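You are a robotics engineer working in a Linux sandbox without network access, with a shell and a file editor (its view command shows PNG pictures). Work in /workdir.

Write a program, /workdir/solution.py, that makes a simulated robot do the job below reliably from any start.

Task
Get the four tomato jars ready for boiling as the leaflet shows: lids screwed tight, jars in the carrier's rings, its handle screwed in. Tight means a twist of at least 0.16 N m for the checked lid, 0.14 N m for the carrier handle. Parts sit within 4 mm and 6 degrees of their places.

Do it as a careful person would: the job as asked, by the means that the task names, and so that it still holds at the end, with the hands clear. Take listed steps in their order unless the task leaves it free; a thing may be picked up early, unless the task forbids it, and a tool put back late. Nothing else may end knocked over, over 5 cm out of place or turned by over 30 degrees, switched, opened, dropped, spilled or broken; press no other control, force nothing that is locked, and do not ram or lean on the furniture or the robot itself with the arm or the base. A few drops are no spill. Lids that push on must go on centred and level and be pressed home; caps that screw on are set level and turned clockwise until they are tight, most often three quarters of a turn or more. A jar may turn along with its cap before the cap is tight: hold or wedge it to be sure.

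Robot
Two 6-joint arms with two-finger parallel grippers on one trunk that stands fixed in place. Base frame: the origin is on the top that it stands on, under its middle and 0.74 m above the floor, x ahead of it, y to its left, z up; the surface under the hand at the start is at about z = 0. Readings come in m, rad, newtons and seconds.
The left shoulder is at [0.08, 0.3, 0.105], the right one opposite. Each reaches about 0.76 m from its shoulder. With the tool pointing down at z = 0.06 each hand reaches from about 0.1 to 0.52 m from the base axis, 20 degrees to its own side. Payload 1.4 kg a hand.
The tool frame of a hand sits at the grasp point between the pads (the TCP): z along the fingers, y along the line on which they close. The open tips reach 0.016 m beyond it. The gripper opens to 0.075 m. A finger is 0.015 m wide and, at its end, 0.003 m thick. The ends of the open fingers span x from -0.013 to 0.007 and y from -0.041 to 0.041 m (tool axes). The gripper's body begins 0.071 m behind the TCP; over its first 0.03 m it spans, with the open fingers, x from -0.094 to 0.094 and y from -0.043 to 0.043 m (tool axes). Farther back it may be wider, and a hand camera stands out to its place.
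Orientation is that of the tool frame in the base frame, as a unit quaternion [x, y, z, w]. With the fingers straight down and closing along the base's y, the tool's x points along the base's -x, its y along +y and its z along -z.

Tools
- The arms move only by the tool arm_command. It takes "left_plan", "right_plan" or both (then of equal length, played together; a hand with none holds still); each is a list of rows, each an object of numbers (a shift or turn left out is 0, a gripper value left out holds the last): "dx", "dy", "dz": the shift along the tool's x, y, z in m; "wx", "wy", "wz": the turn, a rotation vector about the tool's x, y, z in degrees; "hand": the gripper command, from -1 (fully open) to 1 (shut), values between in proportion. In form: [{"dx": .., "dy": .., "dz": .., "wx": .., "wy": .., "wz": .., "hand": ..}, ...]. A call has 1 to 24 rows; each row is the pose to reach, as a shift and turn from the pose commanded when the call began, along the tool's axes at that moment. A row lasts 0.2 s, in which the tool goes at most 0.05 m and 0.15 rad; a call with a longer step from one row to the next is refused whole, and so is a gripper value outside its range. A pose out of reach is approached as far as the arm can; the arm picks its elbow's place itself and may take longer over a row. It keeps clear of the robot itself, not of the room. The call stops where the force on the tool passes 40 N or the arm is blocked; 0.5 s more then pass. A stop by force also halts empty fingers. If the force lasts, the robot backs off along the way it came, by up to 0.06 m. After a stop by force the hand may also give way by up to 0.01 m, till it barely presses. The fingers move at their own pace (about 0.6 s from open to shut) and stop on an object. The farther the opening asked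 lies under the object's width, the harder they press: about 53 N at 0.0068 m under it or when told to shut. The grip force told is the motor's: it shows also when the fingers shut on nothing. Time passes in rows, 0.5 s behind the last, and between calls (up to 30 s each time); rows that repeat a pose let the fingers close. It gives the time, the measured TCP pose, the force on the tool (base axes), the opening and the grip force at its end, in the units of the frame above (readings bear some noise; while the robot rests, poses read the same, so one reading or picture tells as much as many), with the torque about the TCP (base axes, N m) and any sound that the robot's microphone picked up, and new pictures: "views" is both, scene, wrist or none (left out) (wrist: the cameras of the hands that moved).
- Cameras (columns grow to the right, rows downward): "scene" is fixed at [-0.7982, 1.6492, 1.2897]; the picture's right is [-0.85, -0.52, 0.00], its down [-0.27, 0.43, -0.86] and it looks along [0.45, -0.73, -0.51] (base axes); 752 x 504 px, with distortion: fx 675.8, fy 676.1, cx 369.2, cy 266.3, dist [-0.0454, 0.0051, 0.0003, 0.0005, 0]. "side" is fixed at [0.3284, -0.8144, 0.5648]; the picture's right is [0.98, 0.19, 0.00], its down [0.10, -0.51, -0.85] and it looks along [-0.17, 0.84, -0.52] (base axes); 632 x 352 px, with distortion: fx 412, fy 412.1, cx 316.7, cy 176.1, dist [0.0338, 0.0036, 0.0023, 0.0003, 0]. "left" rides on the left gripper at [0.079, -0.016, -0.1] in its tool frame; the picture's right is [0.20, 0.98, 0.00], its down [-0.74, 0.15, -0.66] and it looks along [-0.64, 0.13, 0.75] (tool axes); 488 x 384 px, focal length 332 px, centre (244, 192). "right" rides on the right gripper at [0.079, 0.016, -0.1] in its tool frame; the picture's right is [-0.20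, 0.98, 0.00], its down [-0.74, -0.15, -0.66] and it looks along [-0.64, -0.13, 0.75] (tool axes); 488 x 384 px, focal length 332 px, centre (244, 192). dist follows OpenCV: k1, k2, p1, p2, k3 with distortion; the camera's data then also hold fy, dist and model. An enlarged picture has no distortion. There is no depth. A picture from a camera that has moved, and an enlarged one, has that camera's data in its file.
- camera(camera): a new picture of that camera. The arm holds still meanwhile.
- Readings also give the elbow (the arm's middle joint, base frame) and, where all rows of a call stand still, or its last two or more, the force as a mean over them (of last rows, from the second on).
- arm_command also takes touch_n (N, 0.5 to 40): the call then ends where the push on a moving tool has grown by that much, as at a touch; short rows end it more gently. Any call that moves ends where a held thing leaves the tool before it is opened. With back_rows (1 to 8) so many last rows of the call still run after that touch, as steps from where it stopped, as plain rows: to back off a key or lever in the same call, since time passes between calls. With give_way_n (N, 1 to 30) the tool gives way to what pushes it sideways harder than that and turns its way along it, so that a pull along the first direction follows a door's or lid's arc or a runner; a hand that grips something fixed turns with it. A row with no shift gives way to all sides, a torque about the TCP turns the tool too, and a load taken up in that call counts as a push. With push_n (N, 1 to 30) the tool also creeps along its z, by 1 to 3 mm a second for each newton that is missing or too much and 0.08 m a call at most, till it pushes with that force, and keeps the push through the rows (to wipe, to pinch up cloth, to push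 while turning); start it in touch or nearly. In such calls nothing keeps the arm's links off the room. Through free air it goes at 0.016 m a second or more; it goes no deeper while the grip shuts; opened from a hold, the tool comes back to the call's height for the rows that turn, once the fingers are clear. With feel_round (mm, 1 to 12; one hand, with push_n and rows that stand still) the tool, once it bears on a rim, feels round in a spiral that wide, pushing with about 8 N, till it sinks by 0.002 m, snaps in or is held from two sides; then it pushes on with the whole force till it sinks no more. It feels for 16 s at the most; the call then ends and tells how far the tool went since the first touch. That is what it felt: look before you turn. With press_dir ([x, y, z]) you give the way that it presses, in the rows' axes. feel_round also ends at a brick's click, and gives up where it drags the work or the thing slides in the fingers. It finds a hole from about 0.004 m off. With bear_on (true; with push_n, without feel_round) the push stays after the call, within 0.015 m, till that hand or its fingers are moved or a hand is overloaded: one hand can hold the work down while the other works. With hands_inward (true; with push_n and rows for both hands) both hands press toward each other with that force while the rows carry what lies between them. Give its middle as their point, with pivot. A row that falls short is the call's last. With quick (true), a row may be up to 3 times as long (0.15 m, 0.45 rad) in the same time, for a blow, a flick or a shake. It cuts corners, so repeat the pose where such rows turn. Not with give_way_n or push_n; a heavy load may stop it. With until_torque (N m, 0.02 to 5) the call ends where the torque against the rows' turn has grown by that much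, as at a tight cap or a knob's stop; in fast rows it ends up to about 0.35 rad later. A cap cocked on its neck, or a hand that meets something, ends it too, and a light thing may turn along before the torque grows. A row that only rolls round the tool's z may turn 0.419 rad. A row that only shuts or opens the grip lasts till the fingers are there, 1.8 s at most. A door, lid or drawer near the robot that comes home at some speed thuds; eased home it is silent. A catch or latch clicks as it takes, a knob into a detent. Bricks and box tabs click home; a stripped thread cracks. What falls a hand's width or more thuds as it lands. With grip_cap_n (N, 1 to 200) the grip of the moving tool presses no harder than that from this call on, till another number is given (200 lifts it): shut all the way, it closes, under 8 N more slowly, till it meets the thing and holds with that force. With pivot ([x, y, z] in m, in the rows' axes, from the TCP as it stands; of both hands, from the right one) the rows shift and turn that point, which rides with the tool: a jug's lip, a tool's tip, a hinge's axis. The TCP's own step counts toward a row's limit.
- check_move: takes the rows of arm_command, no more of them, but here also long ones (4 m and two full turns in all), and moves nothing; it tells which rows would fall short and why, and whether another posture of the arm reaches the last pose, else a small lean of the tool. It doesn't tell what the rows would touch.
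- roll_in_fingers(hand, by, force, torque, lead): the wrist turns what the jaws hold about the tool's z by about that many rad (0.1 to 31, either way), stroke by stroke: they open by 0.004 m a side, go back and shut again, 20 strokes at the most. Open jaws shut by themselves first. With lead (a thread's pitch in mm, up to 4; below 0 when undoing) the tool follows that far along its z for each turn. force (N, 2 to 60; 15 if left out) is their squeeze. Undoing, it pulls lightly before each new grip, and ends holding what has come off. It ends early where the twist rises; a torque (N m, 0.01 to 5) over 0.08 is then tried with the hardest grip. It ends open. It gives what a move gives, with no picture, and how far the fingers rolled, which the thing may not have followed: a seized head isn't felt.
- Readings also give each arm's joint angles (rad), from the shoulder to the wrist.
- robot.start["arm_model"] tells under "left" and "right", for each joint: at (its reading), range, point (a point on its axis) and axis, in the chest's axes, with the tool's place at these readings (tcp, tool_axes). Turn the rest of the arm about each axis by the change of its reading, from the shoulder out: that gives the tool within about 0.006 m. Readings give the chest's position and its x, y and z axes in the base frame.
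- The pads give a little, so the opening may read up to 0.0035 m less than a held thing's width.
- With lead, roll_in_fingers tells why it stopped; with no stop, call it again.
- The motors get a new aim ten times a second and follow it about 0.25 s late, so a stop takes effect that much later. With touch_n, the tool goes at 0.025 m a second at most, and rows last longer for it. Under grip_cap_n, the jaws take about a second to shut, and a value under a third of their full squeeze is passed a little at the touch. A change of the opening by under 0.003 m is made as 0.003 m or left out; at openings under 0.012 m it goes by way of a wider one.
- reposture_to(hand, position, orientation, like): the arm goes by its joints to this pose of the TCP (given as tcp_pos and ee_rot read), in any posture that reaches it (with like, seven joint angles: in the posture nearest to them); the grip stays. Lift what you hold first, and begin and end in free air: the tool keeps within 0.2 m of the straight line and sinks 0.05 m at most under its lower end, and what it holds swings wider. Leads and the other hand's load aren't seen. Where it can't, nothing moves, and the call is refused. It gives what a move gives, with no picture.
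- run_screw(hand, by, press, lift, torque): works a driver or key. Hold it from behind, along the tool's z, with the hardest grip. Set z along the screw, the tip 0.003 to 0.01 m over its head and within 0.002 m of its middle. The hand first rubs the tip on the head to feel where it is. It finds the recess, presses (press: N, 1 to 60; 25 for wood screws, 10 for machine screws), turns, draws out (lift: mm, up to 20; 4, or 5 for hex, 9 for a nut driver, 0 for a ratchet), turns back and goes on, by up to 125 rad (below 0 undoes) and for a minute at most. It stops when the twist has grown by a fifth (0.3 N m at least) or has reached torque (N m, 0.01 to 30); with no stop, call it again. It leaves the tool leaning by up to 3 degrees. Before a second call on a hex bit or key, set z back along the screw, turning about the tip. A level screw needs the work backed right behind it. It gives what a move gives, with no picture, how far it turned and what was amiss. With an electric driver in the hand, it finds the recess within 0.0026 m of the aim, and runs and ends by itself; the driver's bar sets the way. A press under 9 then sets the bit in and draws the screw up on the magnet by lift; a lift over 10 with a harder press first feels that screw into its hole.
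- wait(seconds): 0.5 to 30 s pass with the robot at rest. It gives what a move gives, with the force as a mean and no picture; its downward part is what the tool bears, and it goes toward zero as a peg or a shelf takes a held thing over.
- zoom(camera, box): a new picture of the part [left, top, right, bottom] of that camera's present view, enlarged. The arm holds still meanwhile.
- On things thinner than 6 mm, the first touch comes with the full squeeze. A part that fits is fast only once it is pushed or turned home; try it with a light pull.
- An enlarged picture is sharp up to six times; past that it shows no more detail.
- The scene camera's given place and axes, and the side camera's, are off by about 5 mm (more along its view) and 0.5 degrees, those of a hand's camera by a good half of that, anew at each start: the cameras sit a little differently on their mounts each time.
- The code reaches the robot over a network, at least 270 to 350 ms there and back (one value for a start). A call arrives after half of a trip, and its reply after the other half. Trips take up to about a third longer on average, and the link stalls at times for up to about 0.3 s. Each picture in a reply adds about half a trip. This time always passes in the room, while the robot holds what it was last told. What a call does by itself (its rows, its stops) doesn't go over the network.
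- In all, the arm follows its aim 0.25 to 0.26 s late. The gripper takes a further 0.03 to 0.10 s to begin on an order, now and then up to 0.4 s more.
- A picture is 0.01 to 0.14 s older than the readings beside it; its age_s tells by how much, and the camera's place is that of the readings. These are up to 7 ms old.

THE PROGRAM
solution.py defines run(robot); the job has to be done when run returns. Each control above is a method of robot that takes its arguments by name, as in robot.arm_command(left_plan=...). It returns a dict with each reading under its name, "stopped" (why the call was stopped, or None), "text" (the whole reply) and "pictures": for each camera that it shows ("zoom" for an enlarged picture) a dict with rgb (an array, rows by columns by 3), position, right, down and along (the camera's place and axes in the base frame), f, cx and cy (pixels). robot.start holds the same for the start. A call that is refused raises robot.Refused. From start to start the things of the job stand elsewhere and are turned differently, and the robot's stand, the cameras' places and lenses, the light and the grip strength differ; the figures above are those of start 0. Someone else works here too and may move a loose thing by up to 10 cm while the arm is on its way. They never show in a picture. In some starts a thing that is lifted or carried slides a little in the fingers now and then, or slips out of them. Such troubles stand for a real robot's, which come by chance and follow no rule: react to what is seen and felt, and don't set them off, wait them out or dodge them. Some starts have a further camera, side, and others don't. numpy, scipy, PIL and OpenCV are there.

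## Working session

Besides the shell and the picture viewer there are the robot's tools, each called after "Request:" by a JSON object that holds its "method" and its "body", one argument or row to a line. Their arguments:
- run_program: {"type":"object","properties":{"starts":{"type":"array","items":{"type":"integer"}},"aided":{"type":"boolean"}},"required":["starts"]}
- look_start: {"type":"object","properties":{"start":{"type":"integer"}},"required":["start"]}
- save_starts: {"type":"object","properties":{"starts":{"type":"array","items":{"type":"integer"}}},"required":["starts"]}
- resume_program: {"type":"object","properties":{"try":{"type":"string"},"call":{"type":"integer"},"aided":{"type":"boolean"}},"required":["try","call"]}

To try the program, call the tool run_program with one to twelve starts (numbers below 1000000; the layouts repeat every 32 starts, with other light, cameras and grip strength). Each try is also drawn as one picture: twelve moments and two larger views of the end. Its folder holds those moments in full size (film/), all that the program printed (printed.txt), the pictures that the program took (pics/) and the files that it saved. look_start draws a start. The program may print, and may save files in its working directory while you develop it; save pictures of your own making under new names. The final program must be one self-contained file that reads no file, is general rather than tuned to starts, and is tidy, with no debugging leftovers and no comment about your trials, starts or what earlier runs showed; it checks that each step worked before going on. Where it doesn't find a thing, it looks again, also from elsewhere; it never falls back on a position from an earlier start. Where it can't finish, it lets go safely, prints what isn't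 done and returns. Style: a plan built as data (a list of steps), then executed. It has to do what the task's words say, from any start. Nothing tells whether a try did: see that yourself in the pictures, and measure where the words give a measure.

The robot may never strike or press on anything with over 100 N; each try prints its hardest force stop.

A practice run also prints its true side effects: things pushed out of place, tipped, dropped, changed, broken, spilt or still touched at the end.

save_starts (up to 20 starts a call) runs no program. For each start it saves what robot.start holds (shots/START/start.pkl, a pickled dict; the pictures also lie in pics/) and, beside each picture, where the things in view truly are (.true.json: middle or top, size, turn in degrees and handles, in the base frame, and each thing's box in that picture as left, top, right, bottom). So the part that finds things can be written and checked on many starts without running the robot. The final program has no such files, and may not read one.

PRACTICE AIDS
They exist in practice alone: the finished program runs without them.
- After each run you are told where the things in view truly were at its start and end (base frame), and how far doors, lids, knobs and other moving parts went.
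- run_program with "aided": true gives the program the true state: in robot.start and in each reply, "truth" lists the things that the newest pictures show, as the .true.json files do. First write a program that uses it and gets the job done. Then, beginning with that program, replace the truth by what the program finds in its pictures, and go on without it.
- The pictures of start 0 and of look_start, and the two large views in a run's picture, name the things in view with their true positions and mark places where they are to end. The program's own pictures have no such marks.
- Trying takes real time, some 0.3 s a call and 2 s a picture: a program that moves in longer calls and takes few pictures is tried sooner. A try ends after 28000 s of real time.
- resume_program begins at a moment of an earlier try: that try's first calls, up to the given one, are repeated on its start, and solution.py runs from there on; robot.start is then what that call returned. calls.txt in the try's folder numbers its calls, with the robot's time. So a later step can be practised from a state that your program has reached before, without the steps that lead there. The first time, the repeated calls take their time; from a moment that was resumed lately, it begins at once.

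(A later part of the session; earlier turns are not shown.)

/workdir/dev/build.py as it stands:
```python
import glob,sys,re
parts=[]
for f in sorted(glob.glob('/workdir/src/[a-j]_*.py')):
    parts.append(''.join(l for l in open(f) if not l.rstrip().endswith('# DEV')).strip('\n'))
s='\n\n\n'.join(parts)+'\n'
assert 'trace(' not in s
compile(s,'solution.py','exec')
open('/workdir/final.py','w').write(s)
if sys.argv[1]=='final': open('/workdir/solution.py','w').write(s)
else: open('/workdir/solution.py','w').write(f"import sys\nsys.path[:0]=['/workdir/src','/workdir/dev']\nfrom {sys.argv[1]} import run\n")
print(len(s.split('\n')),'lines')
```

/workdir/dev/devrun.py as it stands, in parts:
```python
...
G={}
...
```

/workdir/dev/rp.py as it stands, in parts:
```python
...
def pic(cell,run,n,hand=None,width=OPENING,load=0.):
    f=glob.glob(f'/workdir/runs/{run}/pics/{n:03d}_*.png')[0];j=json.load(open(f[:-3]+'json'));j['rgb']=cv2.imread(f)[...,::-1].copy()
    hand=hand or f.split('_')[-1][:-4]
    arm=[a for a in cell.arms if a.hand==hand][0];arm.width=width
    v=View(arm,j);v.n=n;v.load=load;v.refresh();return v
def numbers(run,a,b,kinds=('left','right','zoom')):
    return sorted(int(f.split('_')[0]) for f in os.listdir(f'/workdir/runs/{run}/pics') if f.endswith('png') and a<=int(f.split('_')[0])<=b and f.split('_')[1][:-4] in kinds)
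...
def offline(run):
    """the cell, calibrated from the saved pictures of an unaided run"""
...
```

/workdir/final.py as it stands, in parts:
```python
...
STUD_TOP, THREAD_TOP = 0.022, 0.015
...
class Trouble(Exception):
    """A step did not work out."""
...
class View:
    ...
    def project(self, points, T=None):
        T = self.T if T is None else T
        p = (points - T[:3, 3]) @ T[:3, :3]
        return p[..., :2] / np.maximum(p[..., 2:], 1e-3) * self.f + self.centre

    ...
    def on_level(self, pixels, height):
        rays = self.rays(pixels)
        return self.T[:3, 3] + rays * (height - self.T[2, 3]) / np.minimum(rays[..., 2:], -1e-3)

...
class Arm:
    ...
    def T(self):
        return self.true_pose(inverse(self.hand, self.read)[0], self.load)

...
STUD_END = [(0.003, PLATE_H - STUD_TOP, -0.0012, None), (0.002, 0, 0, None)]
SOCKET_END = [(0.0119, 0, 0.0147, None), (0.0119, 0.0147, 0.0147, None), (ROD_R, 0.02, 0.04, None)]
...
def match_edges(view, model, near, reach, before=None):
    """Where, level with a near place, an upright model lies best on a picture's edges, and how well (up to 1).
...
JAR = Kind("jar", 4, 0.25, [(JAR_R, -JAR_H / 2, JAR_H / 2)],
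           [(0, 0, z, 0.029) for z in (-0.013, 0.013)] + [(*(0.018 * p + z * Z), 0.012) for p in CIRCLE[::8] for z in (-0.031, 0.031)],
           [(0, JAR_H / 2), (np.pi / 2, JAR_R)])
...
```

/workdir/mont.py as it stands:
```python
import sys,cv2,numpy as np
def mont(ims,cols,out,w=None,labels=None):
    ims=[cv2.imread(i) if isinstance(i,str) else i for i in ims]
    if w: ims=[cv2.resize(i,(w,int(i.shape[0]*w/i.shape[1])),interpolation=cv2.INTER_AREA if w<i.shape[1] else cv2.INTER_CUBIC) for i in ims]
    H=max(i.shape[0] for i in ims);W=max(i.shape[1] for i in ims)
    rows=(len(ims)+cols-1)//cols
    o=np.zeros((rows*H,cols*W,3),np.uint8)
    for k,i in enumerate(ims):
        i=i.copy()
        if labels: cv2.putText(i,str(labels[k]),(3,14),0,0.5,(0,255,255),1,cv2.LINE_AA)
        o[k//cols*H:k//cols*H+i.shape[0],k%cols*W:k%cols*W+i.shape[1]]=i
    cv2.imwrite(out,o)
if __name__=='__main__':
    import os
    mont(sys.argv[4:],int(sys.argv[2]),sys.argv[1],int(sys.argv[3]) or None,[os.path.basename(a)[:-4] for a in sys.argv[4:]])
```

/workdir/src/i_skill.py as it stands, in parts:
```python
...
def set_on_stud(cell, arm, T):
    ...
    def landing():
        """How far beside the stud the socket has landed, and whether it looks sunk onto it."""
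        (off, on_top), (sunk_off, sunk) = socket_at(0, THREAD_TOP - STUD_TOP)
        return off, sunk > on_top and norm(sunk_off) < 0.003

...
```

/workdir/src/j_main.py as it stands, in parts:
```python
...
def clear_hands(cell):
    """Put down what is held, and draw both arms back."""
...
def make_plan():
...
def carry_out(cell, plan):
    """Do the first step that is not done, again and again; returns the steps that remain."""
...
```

View /workdir/v/a.png

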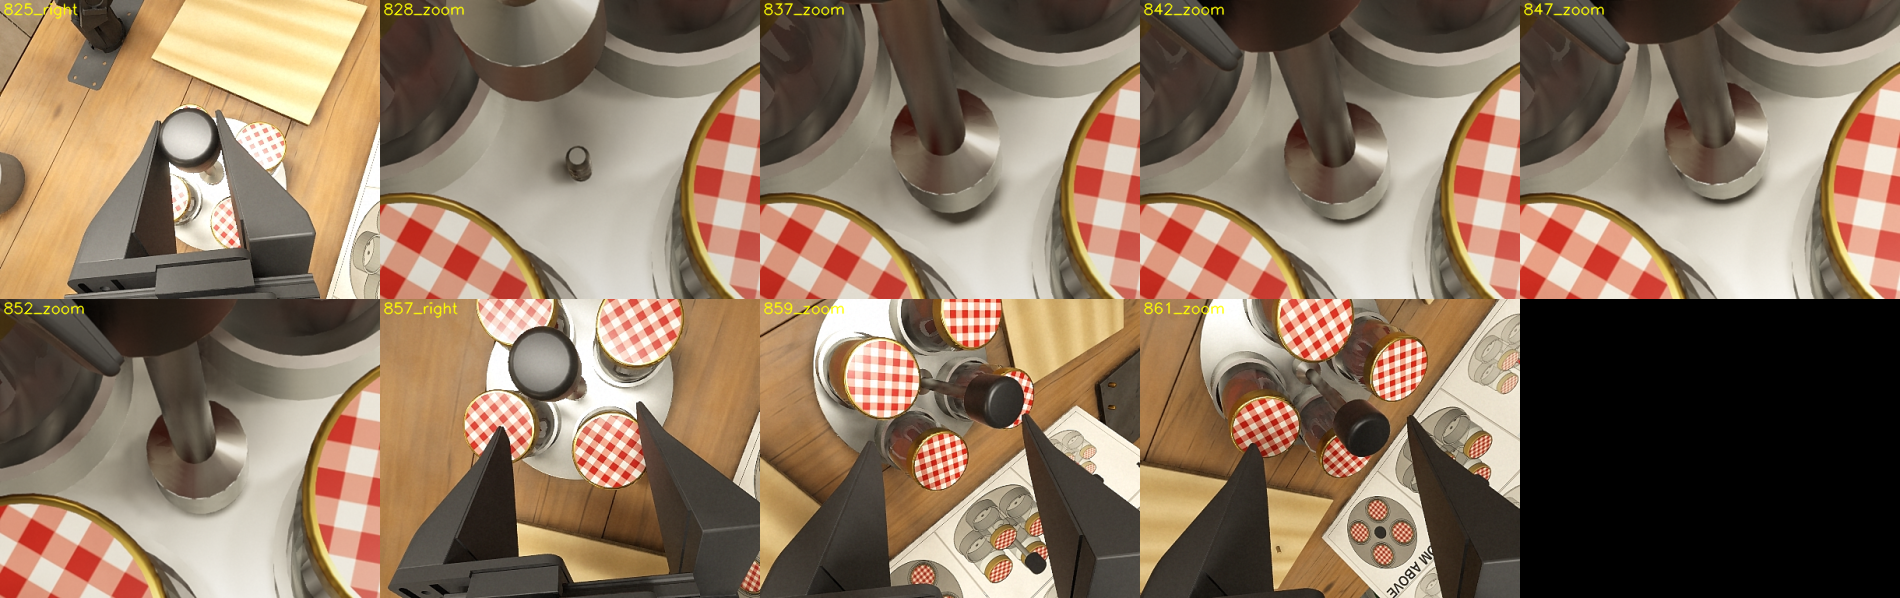

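View /workdir/v/b.png

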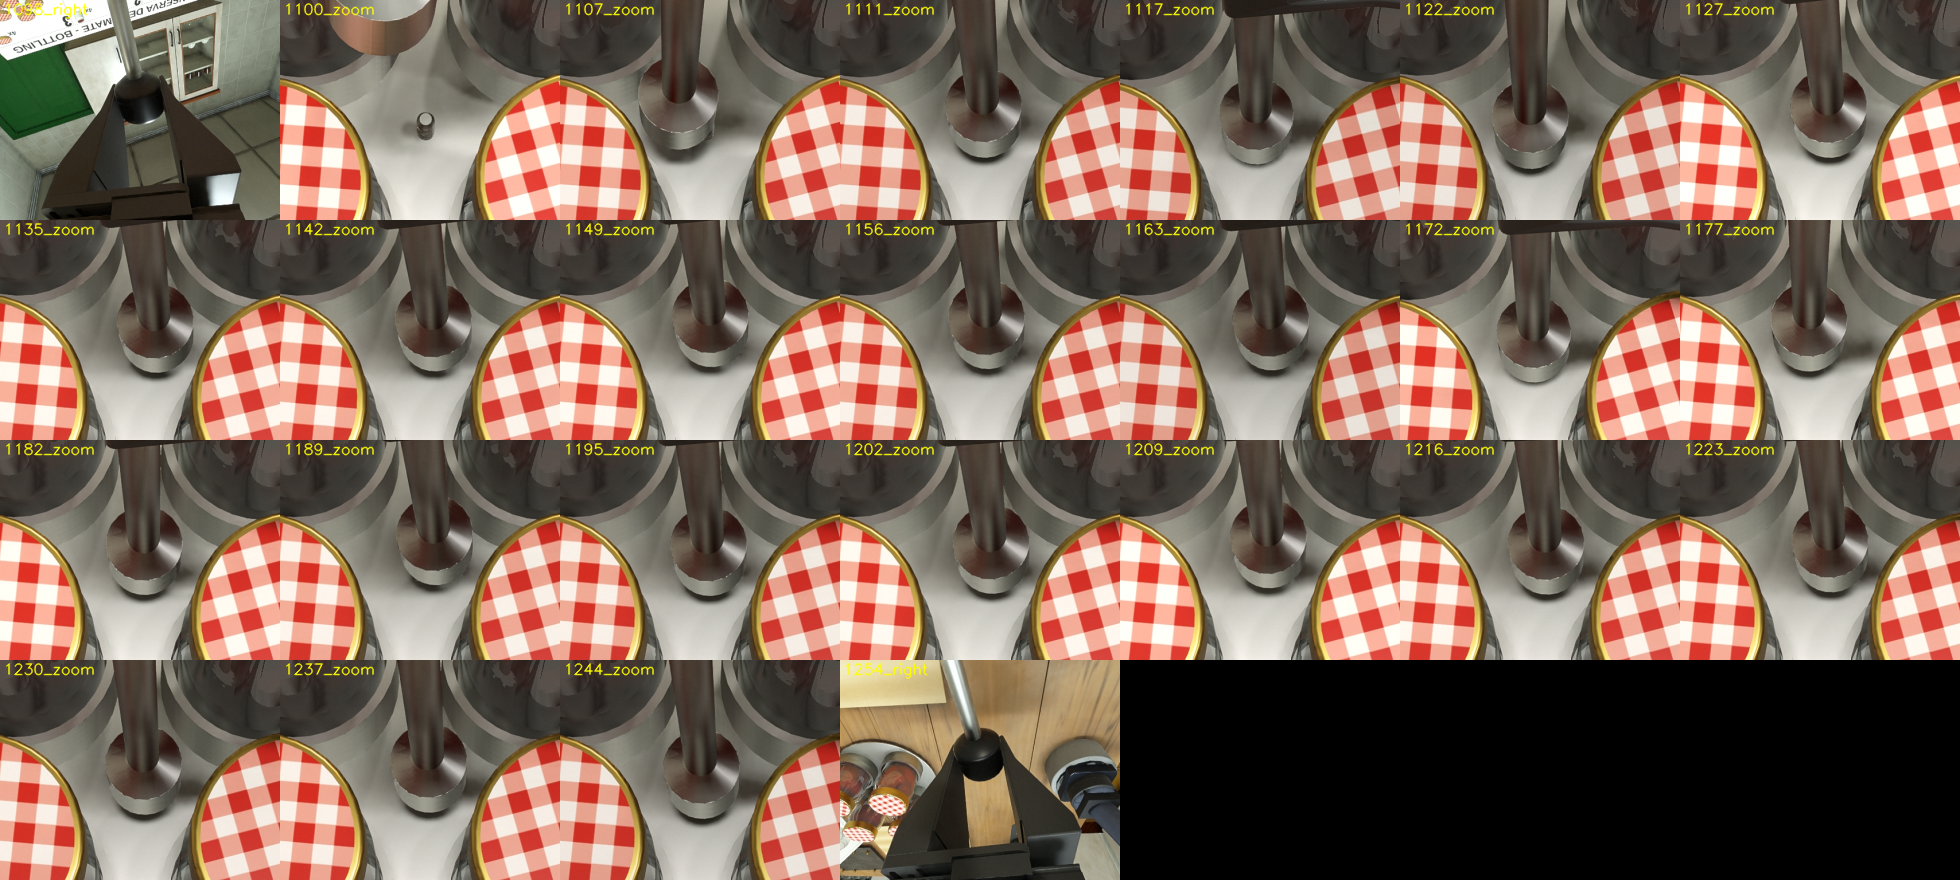

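```bash
cd /workdir/dev; cat > z7.py <<'E'
from rp import *
np.set_printoptions(precision=1,suppress=True,linewidth=220)
run='054_start128002';cell=offline(run)
ns=numbers(run,1100,1244,('zoom',));V=[pic(cell,run,n,'left') for n in ns];empty=V[0]
stud,s=match_edges(empty,STUD_END,np.array([.34,.027,STUD_TOP]),0.008);print(stud*1e3,s,empty.T[:3,3]*1e3)
def g(v): return np.log(v.rgb.astype(np.float32).mean(-1)+40)
for v in V[1:]:
    f=[match_edges(v,SOCKET_END,stud+h*Z,0.018,empty) for h in (0,THREAD_TOP-STUD_TOP)]
    sh,r=cv2.phaseCorrelate(g(empty),g(v),cv2.createHanningWindow(g(v).shape[::-1],cv2.CV_32F))
    now=v.on_level(empty.project(stud)+sh,STUD_TOP)
    print(v.n,*[f'{(p-stud)[:2]*1e3} {s:.2f}' for p,s in f],'px',np.array(sh),'%.2f'%r,'read px',v.project(stud)-empty.project(stud),'stud moved',(now-stud)[:2]*1e3)
E
python3 z7.py
```

```text
5 16 21 [0.3 0.  0. ]
[336.5  25.5  22. ] 0.7753512730266323 [337.7 118.5 275.3]
1107 [ 8.1 -2.3] 0.22 [9. 1.] 0.21 px [-0.1  0. ] 0.48 read px [-0.1 -0.5] stud moved [0.  0.1]
1111 [0.8 0.9] 0.34 [ 0.7 -1.7] 0.24 px [-0.2 -0.1] 0.43 read px [-0.1 -0.5] stud moved [0.  0.1]
1117 [3.  3.9] 0.30 [3.  1.1] 0.43 px [-15.4   6.6] 0.42 read px [-0.1 -0.5] stud moved [2.9 1.4]
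1122 [4.9 4.6] 0.38 [4.9 1.9] 0.28 px [-6.3 -5.7] 0.20 read px [-0.1 -0.5] stud moved [ 1.2 -1. ]
1127 [-0.8  1.3] 0.30 [-0.5 -1.3] 0.21 px [-6.5 -5.7] 0.18 read px [-0.1 -0.5] stud moved [ 1.2 -1. ]
1135 [-2.9 -0.5] 0.32 [-2.7 -2.9] 0.20 px [-5.1 -5. ] 0.20 read px [-0.1 -0.5] stud moved [ 1.  -0.9]
1142 [-2.4 -0.8] 0.33 [-2.  -3.2] 0.20 px [-5.2 -4.7] 0.19 read px [-0.1 -0.5] stud moved [ 1.  -0.8]
1149 [-1.4 -2.2] 0.31 [-1.  -4.7] 0.20 px [-5.3 -4.9] 0.20 read px [-0.2 -0.5] stud moved [ 1.  -0.8]
1156 [-0.2 -1.5] 0.31 [-0.4 -4.8] 0.20 px [-5.2 -4.9] 0.21 read px [-0.2 -0.5] stud moved [ 1.  -0.9]
1163 [-1.6 -1.1] 0.33 [-1.7 -4.4] 0.20 px [-5.4 -5.1] 0.23 read px [-0.3 -0.5] stud moved [ 1.  -0.9]
1172 [3.8 3.2] 0.31 [3.9 0.4] 0.42 px [-14.8  -0.4] 0.35 read px [-0.3 -0.5] stud moved [2.8 0. ]
1177 [ 5.2 -0.9] 0.39 [ 5.1 -3.4] 0.31 px [-10.1  -7.9] 0.23 read px [-0.3 -0.5] stud moved [ 1.9 -1.4]
1182 [0.6 0.3] 0.35 [ 0.8 -2.2] 0.23 px [-6.3 -0.4] 0.17 read px [-0.3 -0.5] stud moved [1.1 0. ]
1189 [-2.7 -2.9] 0.27 [-2.4 -5.2] 0.21 px [-6.6 -0.6] 0.21 read px [-0.3 -0.5] stud moved [ 1.2 -0. ]
1195 [-0.8  0.7] 0.32 [-0.6 -1.9] 0.20 px [-9.3 -7. ] 0.20 read px [-0.3 -0.5] stud moved [ 1.7 -1.3]
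1202 [-1.7 -0.1] 0.32 [-1.3 -2.3] 0.21 px [-6.6 -0.5] 0.18 read px [-0.3 -0.7] stud moved [1.2 0. ]
1209 [-0.8 -1.8] 0.33 [-0.4 -4.2] 0.23 px [-9.5 -7.2] 0.22 read px [-0.4 -0.7] stud moved [ 1.7 -1.3]
1216 [-0.1  0.1] 0.30 [-0.  -2.3] 0.21 px [-6.8 -0.7] 0.18 read px [-0.4 -0.7] stud moved [1.2 0. ]
1223 [-1.3 -0.5] 0.33 [-1.  -2.9] 0.21 px [-9.8 -6.9] 0.22 read px [-0.5 -0.7] stud moved [ 1.8 -1.2]
1230 [0.6 0.2] 0.35 [ 0.9 -2.3] 0.24 px [-9.8 -7. ] 0.22 read px [-0.5 -0.7] stud moved [ 1.8 -1.2]
1237 [-1.  -0.5] 0.31 [-0.6 -3.1] 0.20 px [-10.   -6.9] 0.24 read px [-0.5 -0.7] stud moved [ 1.8 -1.2]
1244 [1.3 1.6] 0.36 [ 1.4 -1.2] 0.23 px [-9.9 -6.9] 0.24 read px [-0.5 -0.7] stud moved [ 1.8 -1.2]
```

```bash
cd /workdir; sed -i 's/return off, sunk > on_top and norm(sunk_off) < 0.003/return off, sunk > on_top and norm(sunk_off) < 0.005/' src/i_skill.py; grep -n "sunk_off" src/i_skill.py; cat dev/x13.py; cat > dev/x18.py <<'E'
"""test harness: the first check of every set part fails; no screwing"""
from devrun import *
_confirm=j_main.confirm;failed=set()
def confirm(cell,arm,thing,seat):
    if thing.kind is not JAR and (thing.kind,seat) not in failed and seat!=1:
        failed.add((thing.kind,seat));raise Trouble('forced')
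    _confirm(cell,arm,thing,seat)
j_main.confirm=confirm
devrun_trace=j_main.trace
def trace(*w):
    devrun_trace(*w)
    if G['robot'].t>2400: raise RuntimeError('limit')
for m in (g_cell,h_plan,i_skill,j_main): m.trace=trace
@runner
def run(cell):
    plan=[s for s in make_plan() if s.act in(map_table,seat_jar,set_lid,set_handle)]
    remaining=carry_out(cell,plan);trace('MARK');clear_hands(cell)
    print("Not done from: "+remaining[0].name if remaining else "All done.")
E
cd dev; python3 build.py x18
```

```text
226:        (off, on_top), (sunk_off, sunk) = socket_at(0, THREAD_TOP - STUD_TOP)
227:        return off, sunk > on_top and norm(sunk_off) < 0.005
"""test harness: only sets parts"""
from devrun import *
@runner
def run(cell):
    j_main.TRIES=4
    plan=[s for s in make_plan() if s.act in(map_table,seat_jar,set_lid)]
    remaining=carry_out(cell,plan);trace('MARK');clear_hands(cell)
    print("Not done from: "+remaining[0].name if remaining else "All done.")
2429 lines
```

Request:
{"method": "run_program", "body": {
  "starts": [128031,128002,131,137,140,147,150,156],
  "aided": true
}}

```text
start 128031: the program ran to its end; ended at 1547 s after 801 calls; force stops 0; side effects: none; picture: runs/057_start128031/film.png
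truly, at the start (base frame, m): jar carrier middle [0.375, 0.021, 0.016], turned 93.0 degrees; tomato jar middle [0.302, 0.328, 0.051], turned -156.0 degrees; tomato jar middle [0.282, 0.11, 0.027], turned 158.0 degrees; tomato jar middle [0.43, 0.351, 0.051], turned 10.0 degrees; tomato jar middle [0.386, 0.19, 0.051], turned 2.0 degrees; checked lid middle [0.235, -0.126, 0.016], turned -10.0 degrees; checked lid middle [0.232, -0.279, 0.016], turned 55.0 degrees; checked lid middle [0.443, -0.126, 0.015], turned -56.0 degrees; checked lid middle [0.388, -0.287, 0.016], turned -107.0 degrees; carrier handle middle [0.342, -0.178, 0.024], turned 92.0 degrees; jar board middle [0.342, 0.284, 0.005], turned -88.0 degrees; lid board middle [0.335, -0.223, 0.011], turned -90.0 degrees; trivet base middle [0.575, 0.367, 0.011], turned -90.0 degrees; preserves leaflet middle [0.595, 0.027, 0.133], turned -90.0 degrees
truly, at the end (base frame, m): jar carrier middle [0.375, 0.022, 0.016], turned 93.0 degrees; tomato jar middle [0.335, -0.019, 0.05], turned 85.0 degrees; tomato jar middle [0.417, -0.016, 0.05], turned 139.0 degrees; tomato jar middle [0.332, 0.062, 0.05], turned 10.0 degrees; tomato jar middle [0.414, 0.066, 0.05], turned -156.0 degrees; checked lid middle [0.414, 0.066, 0.091], turned 20.0 degrees; checked lid middle [0.332, 0.062, 0.091], turned 167.0 degrees; checked lid middle [0.417, -0.016, 0.091], turned -43.0 degrees; checked lid middle [0.335, -0.019, 0.091], turned -17.0 degrees; carrier handle middle [0.375, 0.022, 0.084], turned -165.0 degrees; jar board middle [0.342, 0.284, 0.005], turned -88.0 degrees; lid board middle [0.335, -0.223, 0.011], turned -90.0 degrees
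Trying to set lid 1 on its jar: forced.
Trying to set lid 3 on its jar: the lid is no longer where it was.
Trying to set lid 3 on its jar: forced.
Trying to set lid 4 on its jar: forced.
Trying to set the handle on its stud: forced.
All done.
t 1547 cpu 134

start 128002: the program ran to its end; ended at 1666 s after 783 calls; force stops 0; side effects: none; picture: runs/057_start128002/film.png
truly, at the start (base frame, m): jar carrier middle [0.335, 0.026, 0.016], turned -90.0 degrees; tomato jar middle [0.149, 0.291, 0.027], turned -89.0 degrees; tomato jar middle [0.336, 0.125, 0.04], turned 3.0 degrees; tomato jar middle [0.355, 0.34, 0.051], turned -7.0 degrees; tomato jar middle [0.431, 0.202, 0.051], turned -114.0 degrees; checked lid middle [0.255, -0.192, 0.016], turned 8.0 degrees; checked lid middle [0.147, -0.194, 0.006], turned 142.0 degrees; checked lid middle [0.385, -0.231, 0.016], turned 45.0 degrees; checked lid middle [0.392, -0.33, 0.014], turned 87.0 degrees; carrier handle middle [0.405, -0.13, 0.019], turned 88.0 degrees; jar board middle [0.335, 0.277, 0.005], turned -90.0 degrees; lid board middle [0.335, -0.223, 0.011], turned -90.0 degrees; trivet base middle [0.575, 0.367, 0.011], turned -90.0 degrees; preserves leaflet middle [0.589, 0.046, 0.133], turned -92.0 degrees
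truly, at the end (base frame, m): jar carrier middle [0.337, 0.027, 0.016], turned -89.0 degrees; tomato jar middle [0.295, 0.069, 0.05], turned 170.0 degrees; tomato jar middle [0.377, -0.014, 0.05], turned 140.0 degrees; tomato jar middle [0.377, 0.069, 0.05], turned 158.0 degrees; tomato jar middle [0.296, -0.013, 0.05], turned -113.0 degrees; checked lid middle [0.377, -0.014, 0.091], turned 1.0 degrees; checked lid middle [0.377, 0.069, 0.091], turned -144.0 degrees; checked lid middle [0.296, -0.013, 0.091], turned 144.0 degrees; checked lid middle [0.295, 0.069, 0.091], turned -40.0 degrees; carrier handle middle [0.337, 0.027, 0.084], turned -135.0 degrees; jar board middle [0.337, 0.277, 0.005], turned -90.0 degrees; lid board middle [0.335, -0.223, 0.011], turned -90.0 degrees
Trying to set lid 1 on its jar: forced.
Trying to set lid 3 on its jar: forced.
Trying to set lid 4 on its jar: forced.
Trying to set the handle on its stud: forced.
All done.
t 1666 cpu 187

start 131: the program ran to its end; ended at 1525 s after 766 calls; force stops 0; side effects: none; picture: runs/057_start131/film.png
truly, at the start (base frame, m): jar carrier middle [0.335, 0.127, 0.016], turned -90.0 degrees; tomato jar middle [0.304, 0.451, 0.051], turned -14.0 degrees; tomato jar middle [0.228, 0.357, 0.051], turned -14.0 degrees; tomato jar middle [0.326, 0.369, 0.051], turned -2.0 degrees; tomato jar middle [0.409, 0.374, 0.051], turned 77.0 degrees; checked lid middle [0.257, -0.018, 0.015], turned -96.0 degrees; checked lid middle [0.067, -0.124, 0.006], turned 107.0 degrees; checked lid middle [0.453, -0.207, 0.015], turned -2.0 degrees; checked lid middle [0.34, -0.173, 0.016], turned -30.0 degrees; carrier handle middle [0.396, -0.022, 0.02], turned 178.0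 degrees; jar board middle [0.324, 0.394, 0.005], turned -86.0 degrees; lid board middle [0.335, -0.123, 0.011], turned -90.0 degrees; preserves leaflet middle [0.587, 0.101, 0.133], turned -91.0 degrees; trivet base middle [0.575, 0.467, 0.011], turned -90.0 degrees
truly, at the end (base frame, m): jar carrier middle [0.335, 0.127, 0.016], turned -90.0 degrees; tomato jar middle [0.296, 0.166, 0.05], turned 57.0 degrees; tomato jar middle [0.377, 0.167, 0.05], turned 32.0 degrees; tomato jar middle [0.377, 0.086, 0.05], turned 101.0 degrees; tomato jar middle [0.293, 0.086, 0.05], turned 25.0 degrees; checked lid middle [0.377, 0.086, 0.091], turned -172.0 degrees; checked lid middle [0.296, 0.166, 0.091], turned 174.0 degrees; checked lid middle [0.293, 0.086, 0.091], turned 176.0 degrees; checked lid middle [0.377, 0.167, 0.091], turned 60.0 degrees; carrier handle middle [0.335, 0.127, 0.084], turned -137.0 degrees; jar board middle [0.324, 0.394, 0.005], turned -86.0 degrees; lid board middle [0.335, -0.123, 0.011], turned -90.0 degrees
Trying to stand jar 2 in its ring: the jar slipped out of the fingers.
Trying to set lid 1 on its jar: forced.
Trying to set lid 3 on its jar: forced.
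Trying to set lid 4 on its jar: forced.
Trying to set the handle on its stud: forced.
All done.
t 1524 cpu 92

start 137: the program ran to its end; ended at 1401 s after 698 calls; force stops 0; side effects: none; picture: runs/057_start137/film.png
truly, at the start (base frame, m): jar carrier middle [0.319, 0.065, 0.016], turned 178.0 degrees; tomato jar middle [0.262, 0.296, 0.051], turned -149.0 degrees; tomato jar middle [0.174, 0.245, 0.051], turned -51.0 degrees; tomato jar middle [0.355, 0.476, 0.027], turned -175.0 degrees; tomato jar middle [0.378, 0.221, 0.051], turned -144.0 degrees; checked lid middle [0.173, -0.099, 0.016], turned 42.0 degrees; checked lid middle [0.068, -0.149, 0.006], turned 87.0 degrees; checked lid middle [0.27, -0.122, 0.016], turned 68.0 degrees; checked lid middle [0.254, -0.278, 0.016], turned -129.0 degrees; carrier handle middle [0.421, -0.263, 0.019], turned 1.0 degrees; jar board middle [0.26, 0.3, 0.005], turned -85.0 degrees; lid board middle [0.293, -0.183, 0.011], turned -95.0 degrees; trivet base middle [0.525, 0.417, 0.011], turned -90.0 degrees; preserves leaflet middle [0.552, 0.068, 0.133], turned -90.0 degrees
truly, at the end (base frame, m): jar carrier middle [0.319, 0.065, 0.016], turned 179.0 degrees; tomato jar middle [0.277, 0.027, 0.05], turned 54.0 degrees; tomato jar middle [0.36, 0.104, 0.05], turned 10.0 degrees; tomato jar middle [0.279, 0.108, 0.05], turned -108.0 degrees; tomato jar middle [0.359, 0.023, 0.05], turned -172.0 degrees; checked lid middle [0.36, 0.104, 0.091], turned 35.0 degrees; checked lid middle [0.277, 0.027, 0.091], turned -153.0 degrees; checked lid middle [0.359, 0.023, 0.091], turned 85.0 degrees; checked lid middle [0.279, 0.108, 0.091], turned 21.0 degrees; carrier handle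 middle [0.319, 0.065, 0.084], turned -174.0 degrees; jar board middle [0.26, 0.3, 0.005], turned -85.0 degrees; lid board middle [0.293, -0.183, 0.011], turned -95.0 degrees; trivet base middle [0.525, 0.417, 0.011], turned -90.0 degrees
Trying to set lid 1 on its jar: forced.
Trying to set lid 3 on its jar: forced.
Trying to set lid 4 on its jar: forced.
Trying to set the handle on its stud: forced.
All done.
t 1401 cpu 76

start 140: the program ran to its end; ended at 1439 s after 688 calls; force stops 0; side effects: none; picture: runs/057_start140/film.png
truly, at the start (base frame, m): jar carrier middle [0.35, 0.136, 0.016], turned 7.0 degrees; tomato jar middle [0.302, 0.547, 0.027], turned 175.0 degrees; tomato jar middle [0.259, 0.307, 0.051], turned -163.0 degrees; tomato jar middle [0.419, 0.454, 0.051], turned 34.0 degrees; tomato jar middle [0.413, 0.297, 0.051], turned -76.0 degrees; checked lid middle [0.25, -0.073, 0.016], turned -90.0 degrees; checked lid middle [0.108, -0.128, 0.006], turned 15.0 degrees; checked lid middle [0.344, -0.058, 0.016], turned 62.0 degrees; checked lid middle [0.364, -0.225, 0.016], turned -79.0 degrees; carrier handle middle [0.448, -0.159, 0.02], turned -20.0 degrees; jar board middle [0.335, 0.377, 0.005], turned -90.0 degrees; lid board middle [0.335, -0.123, 0.011], turned -90.0 degrees; preserves leaflet middle [0.593, 0.132, 0.133], turned -90.0 degrees; trivet base middle [0.575, 0.467, 0.011], turned -90.0 degrees; press pan middle [0.2, 0.127, -0.194], turned -90.0 degrees; stave board middle [0.215, 0.417, -0.252], turned -90.0 degrees
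truly, at the end (base frame, m): jar carrier middle [0.35, 0.136, 0.016], turned 7.0 degrees; tomato jar middle [0.304, 0.172, 0.05], turned -12.0 degrees; tomato jar middle [0.386, 0.181, 0.05], turned -81.0 degrees; tomato jar middle [0.313, 0.089, 0.05], turned -33.0 degrees; tomato jar middle [0.397, 0.101, 0.05], turned -107.0 degrees; checked lid middle [0.386, 0.181, 0.091], turned 104.0 degrees; checked lid middle [0.313, 0.089, 0.091], turned 67.0 degrees; checked lid middle [0.397, 0.101, 0.091], turned 131.0 degrees; checked lid middle [0.304, 0.172, 0.091], turned -96.0 degrees; carrier handle middle [0.35, 0.136, 0.084], turned -90.0 degrees; jar board middle [0.335, 0.377, 0.005], turned -90.0 degrees; lid board middle [0.335, -0.123, 0.011], turned -90.0 degrees
Trying to set lid 1 on its jar: forced.
Trying to set lid 3 on its jar: forced.
Trying to set lid 4 on its jar: forced.
Trying to set the handle on its stud: forced.
All done.
t 1438 cpu 118

start 147: the program ran to its end; ended at 1597 s after 817 calls; force stops 0; side effects: none; picture: runs/057_start147/film.png
truly, at the start (base frame, m): jar carrier middle [0.252, -0.091, 0.016], turned -21.0 degrees; tomato jar middle [0.218, 0.207, 0.051], turned 69.0 degrees; tomato jar middle [0.344, 0.127, 0.051], turned -64.0 degrees; tomato jar middle [0.38, 0.244, 0.051], turned 85.0 degrees; tomato jar middle [0.437, 0.08, 0.051], turned 8.0 degrees; checked lid middle [0.206, -0.278, 0.016], turned -114.0 degrees; checked lid middle [0.137, -0.409, 0.006], turned -30.0 degrees; checked lid middle [0.299, -0.417, 0.016], turned -79.0 degrees; checked lid middle [0.426, -0.399, 0.016], turned -28.0 degrees; carrier handle middle [0.31, -0.3, 0.024], turned -161.0 degrees; lid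 board middle [0.335, -0.323, 0.011], turned -90.0 degrees; jar board middle [0.329, 0.164, 0.005], turned -84.0 degrees; trivet base middle [0.575, 0.267, 0.011], turned -90.0 degrees; preserves leaflet middle [0.585, -0.066, 0.133], turned -89.0 degrees; stave board middle [0.215, 0.217, -0.252], turned -90.0 degrees
truly, at the end (base frame, m): jar carrier middle [0.255, -0.09, 0.016], turned -21.0 degrees; tomato jar middle [0.204, -0.113, 0.05], turned 39.0 degrees; tomato jar middle [0.279, -0.143, 0.05], turned 173.0 degrees; tomato jar middle [0.231, -0.037, 0.05], turned 37.0 degrees; tomato jar middle [0.307, -0.066, 0.05], turned -160.0 degrees; checked lid middle [0.279, -0.143, 0.091], turned 61.0 degrees; checked lid middle [0.204, -0.113, 0.091], turned 60.0 degrees; checked lid middle [0.307, -0.066, 0.091], turned 25.0 degrees; checked lid middle [0.231, -0.037, 0.091], turned 159.0 degrees; carrier handle middle [0.255, -0.09, 0.084], turned -131.0 degrees; lid board middle [0.335, -0.323, 0.011], turned -90.0 degrees; jar board middle [0.329, 0.164, 0.005], turned -84.0 degrees
Trying to stand jar 1 in its ring: the jar slipped out of the fingers.
Trying to stand jar 1 in its ring: the jar slipped out of the fingers.
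Trying to set lid 1 on its jar: forced.
Trying to set lid 3 on its jar: forced.
Trying to set lid 4 on its jar: forced.
Trying to set the handle on its stud: forced.
All done.
t 1597 cpu 88

start 150: the program ran to its end; ended at 1319 s after 710 calls; force stops 0; side effects: none; picture: runs/057_start150/film.png
truly, at the start (base frame, m): jar carrier middle [0.262, 0.027, 0.016], turned 15.0 degrees; tomato jar middle [0.297, 0.333, 0.051], turned 129.0 degrees; tomato jar middle [0.208, 0.373, 0.051], turned -175.0 degrees; tomato jar middle [0.422, 0.324, 0.051], turned 0.0 degrees; tomato jar middle [0.382, 0.208, 0.051], turned -36.0 degrees; checked lid middle [0.404, -0.326, 0.016], turned 176.0 degrees; checked lid middle [0.221, -0.253, 0.016], turned -116.0 degrees; checked lid middle [0.195, -0.168, 0.016], turned -2.0 degrees; checked lid middle [0.415, -0.169, 0.016], turned -13.0 degrees; carrier handle middle [0.382, -0.259, 0.024], turned 1.0 degrees; jar board middle [0.335, 0.277, 0.005], turned -90.0 degrees; lid board middle [0.311, -0.243, 0.011], turned -90.0 degrees; trivet base middle [0.575, 0.367, 0.011], turned -90.0 degrees; preserves leaflet middle [0.59, 0.01, 0.133], turned -91.0 degrees; stave board middle [0.215, 0.317, -0.252], turned -90.0 degrees; hoop board middle [0.215, -0.263, -0.26], turned -90.0 degrees
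truly, at the end (base frame, m): jar carrier middle [0.265, 0.028, 0.016], turned 14.0 degrees; tomato jar middle [0.236, -0.021, 0.05], turned -110.0 degrees; tomato jar middle [0.218, 0.057, 0.05], turned 17.0 degrees; tomato jar middle [0.294, 0.076, 0.05], turned -105.0 degrees; tomato jar middle [0.313, -0.003, 0.05], turned -81.0 degrees; checked lid middle [0.218, 0.057, 0.091], turned 74.0 degrees; checked lid middle [0.294, 0.076, 0.091], turned 35.0 degrees; checked lid middle [0.313, -0.003, 0.091], turned 80.0 degrees; checked lid middle [0.236, -0.021, 0.091], turned 85.0 degrees; carrier handle middle [0.265, 0.028, 0.084], turned -154.0 degrees; jar board middle [0.335, 0.277, 0.005], turned -90.0 degrees; lid board middle [0.311, -0.243, 0.011], turned -90.0 degrees
Trying to set lid 1 on its jar: forced.
Trying to set lid 3 on its jar: forced.
Trying to set lid 4 on its jar: forced.
Trying to set the handle on its stud: forced.
All done.
t 1319 cpu 70

start 156: the program ran to its end; ended at 1236 s after 642 calls; force stops 0; side effects: none; picture: runs/057_start156/film.png
truly, at the start (base frame, m): jar carrier middle [0.298, 0.145, 0.016], turned 167.0 degrees; tomato jar middle [0.3, 0.474, 0.051], turned -5.0 degrees; tomato jar middle [0.242, 0.332, 0.051], turned 103.0 degrees; tomato jar middle [0.397, 0.449, 0.051], turned -15.0 degrees; tomato jar middle [0.386, 0.345, 0.051], turned -64.0 degrees; checked lid middle [0.205, -0.017, 0.012], turned -3.0 degrees; checked lid middle [0.164, -0.164, 0.006], turned 128.0 degrees; checked lid middle [0.43, -0.231, 0.014], turned -77.0 degrees; checked lid middle [0.34, -0.014, 0.013], turned 99.0 degrees; carrier handle middle [0.338, -0.14, 0.024], turned 101.0 degrees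; jar board middle [0.337, 0.377, 0.005], turned -87.0 degrees; lid board middle [0.335, -0.123, 0.011], turned -90.0 degrees; preserves leaflet middle [0.597, 0.15, 0.133], turned -89.0 degrees; trivet base middle [0.575, 0.467, 0.011], turned -90.0 degrees; oak stave middle [0.34, 0.515, -0.212], turned -90.0 degrees
truly, at the end (base frame, m): jar carrier middle [0.299, 0.147, 0.016], turned 168.0 degrees; tomato jar middle [0.269, 0.197, 0.05], turned 73.0 degrees; tomato jar middle [0.33, 0.097, 0.05], turned -54.0 degrees; tomato jar middle [0.25, 0.116, 0.05], turned -75.0 degrees; tomato jar middle [0.345, 0.179, 0.05], turned 116.0 degrees; checked lid middle [0.345, 0.179, 0.091], turned 131.0 degrees; checked lid middle [0.25, 0.116, 0.091], turned 121.0 degrees; checked lid middle [0.269, 0.197, 0.091], turned -100.0 degrees; checked lid middle [0.33, 0.097, 0.091], turned 69.0 degrees; carrier handle middle [0.299, 0.147, 0.084], turned -112.0 degrees; jar board middle [0.337, 0.377, 0.005], turned -87.0 degrees; lid board middle [0.335, -0.123, 0.011], turned -90.0 degrees
Trying to set lid 1 on its jar: forced.
Trying to set lid 3 on its jar: forced.
Trying to set lid 4 on its jar: forced.
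Trying to set the handle on its stud: forced.
All done.
t 1236 cpu 64
```

```bash
cd /workdir; (cd dev; python3 build.py final); for d in runs/057*; do echo $d $(grep -c "plan lid" $d/notes.txt) lidplans, $(grep -c "down .* lid" $d/notes.txt) downs, $(grep -c " rub " $d/notes.txt) rubs; grep calibrated $d/notes.txt | cut -d' ' -f5- | tr '\n' ';'; echo; grep "confirm" $d/notes.txt | grep -v "True True" | cut -c1-200; done; grep -h confirm runs/057*/notes.txt | grep handle | cut -c1-200
```

```text
2429 lines
runs/057_start128002 4 lidplans, 4 downs, 6 rubs
calibrated 26 22 22;calibrated 26 22 22;
runs/057_start128031 5 lidplans, 5 downs, 4 rubs
calibrated 26 16 16;calibrated 26 23 23;
runs/057_start131 4 lidplans, 5 downs, 3 rubs
calibrated 26 23 23;calibrated 26 23 23;
runs/057_start137 4 lidplans, 4 downs, 4 rubs
calibrated 26 22 22;calibrated 26 22 22;
runs/057_start140 4 lidplans, 4 downs, 5 rubs
calibrated 26 23 23;calibrated 26 23 23;
runs/057_start147 4 lidplans, 4 downs, 6 rubs
calibrated 26 23 23;calibrated 26 23 23;
runs/057_start150 4 lidplans, 6 downs, 25 rubs
calibrated 26 21 21;calibrated 26 21 21;
runs/057_start156 4 lidplans, 4 downs, 6 rubs
calibrated 26 18 18;calibrated 26 18 18;
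1661.2 c782 v257 confirm handle[339  26  82] t3 h135 err[ 2.  -0.9 -1.7] tt0 ty-135 True True [ 4.4 -1.8 -1.7]
1540.9 c799 v280 confirm handle[376  20  82] t1 h51 err[ 0.8 -2.5 -1.6] tt0 ty-165 True True [-0.8 -2.5 -1.6]
1520.3 c765 v268 confirm handle[333 126  83] t2 h32 err[-1.6 -1.1 -1.4] tt0 ty-137 True True [-2.5 -0.1 -1.4]
1396.7 c697 v237 confirm handle[318  63  83] t3 h48 err[-0.9 -1.8 -1.4] tt0 ty-174 True True [-2.2 -2.7 -1.4]
1434.3 c687 v233 confirm handle[349 136  82] t1 h64 err[-0.5  0.1 -1.8] tt0 ty-90 True True [-0.4  0.1 -1.8]
1592.6 c816 v291 confirm handle[258 -90  83] t3 h-146 err[ 3.5  0.1 -1.3] tt0 ty-131 True True [ 3.7  1.8 -1.3]
1314.6 c709 v236 confirm handle[269  28  83] t3 h131 err[ 3.9  0.1 -0.6] tt0 ty-154 True True [ 6.7 -1.1 -0.6]
1230.4 c640 v226 confirm handle[301 145  83] t2 h119 err[ 1.6 -2.4 -1.1] tt0 ty-112 True True [ 2.3 -1.3 -1.1]
```

```bash
cd /workdir; ls; wc -l solution.py; cp solution.py dev/final_058.txt; cd dev && python3 build.py final && cmp ../solution.py final_058.txt && echo same; python3 -c "import ast;ast.parse(open('/workdir/solution.py').read())"
```

```text
__pycache__
dev
final.py
mont.py
pics
runs
shots
solution.py
src
src_044
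start0
tools_dump.py
tools_dump2.py
v
2428 solution.py
2429 lines
same
```

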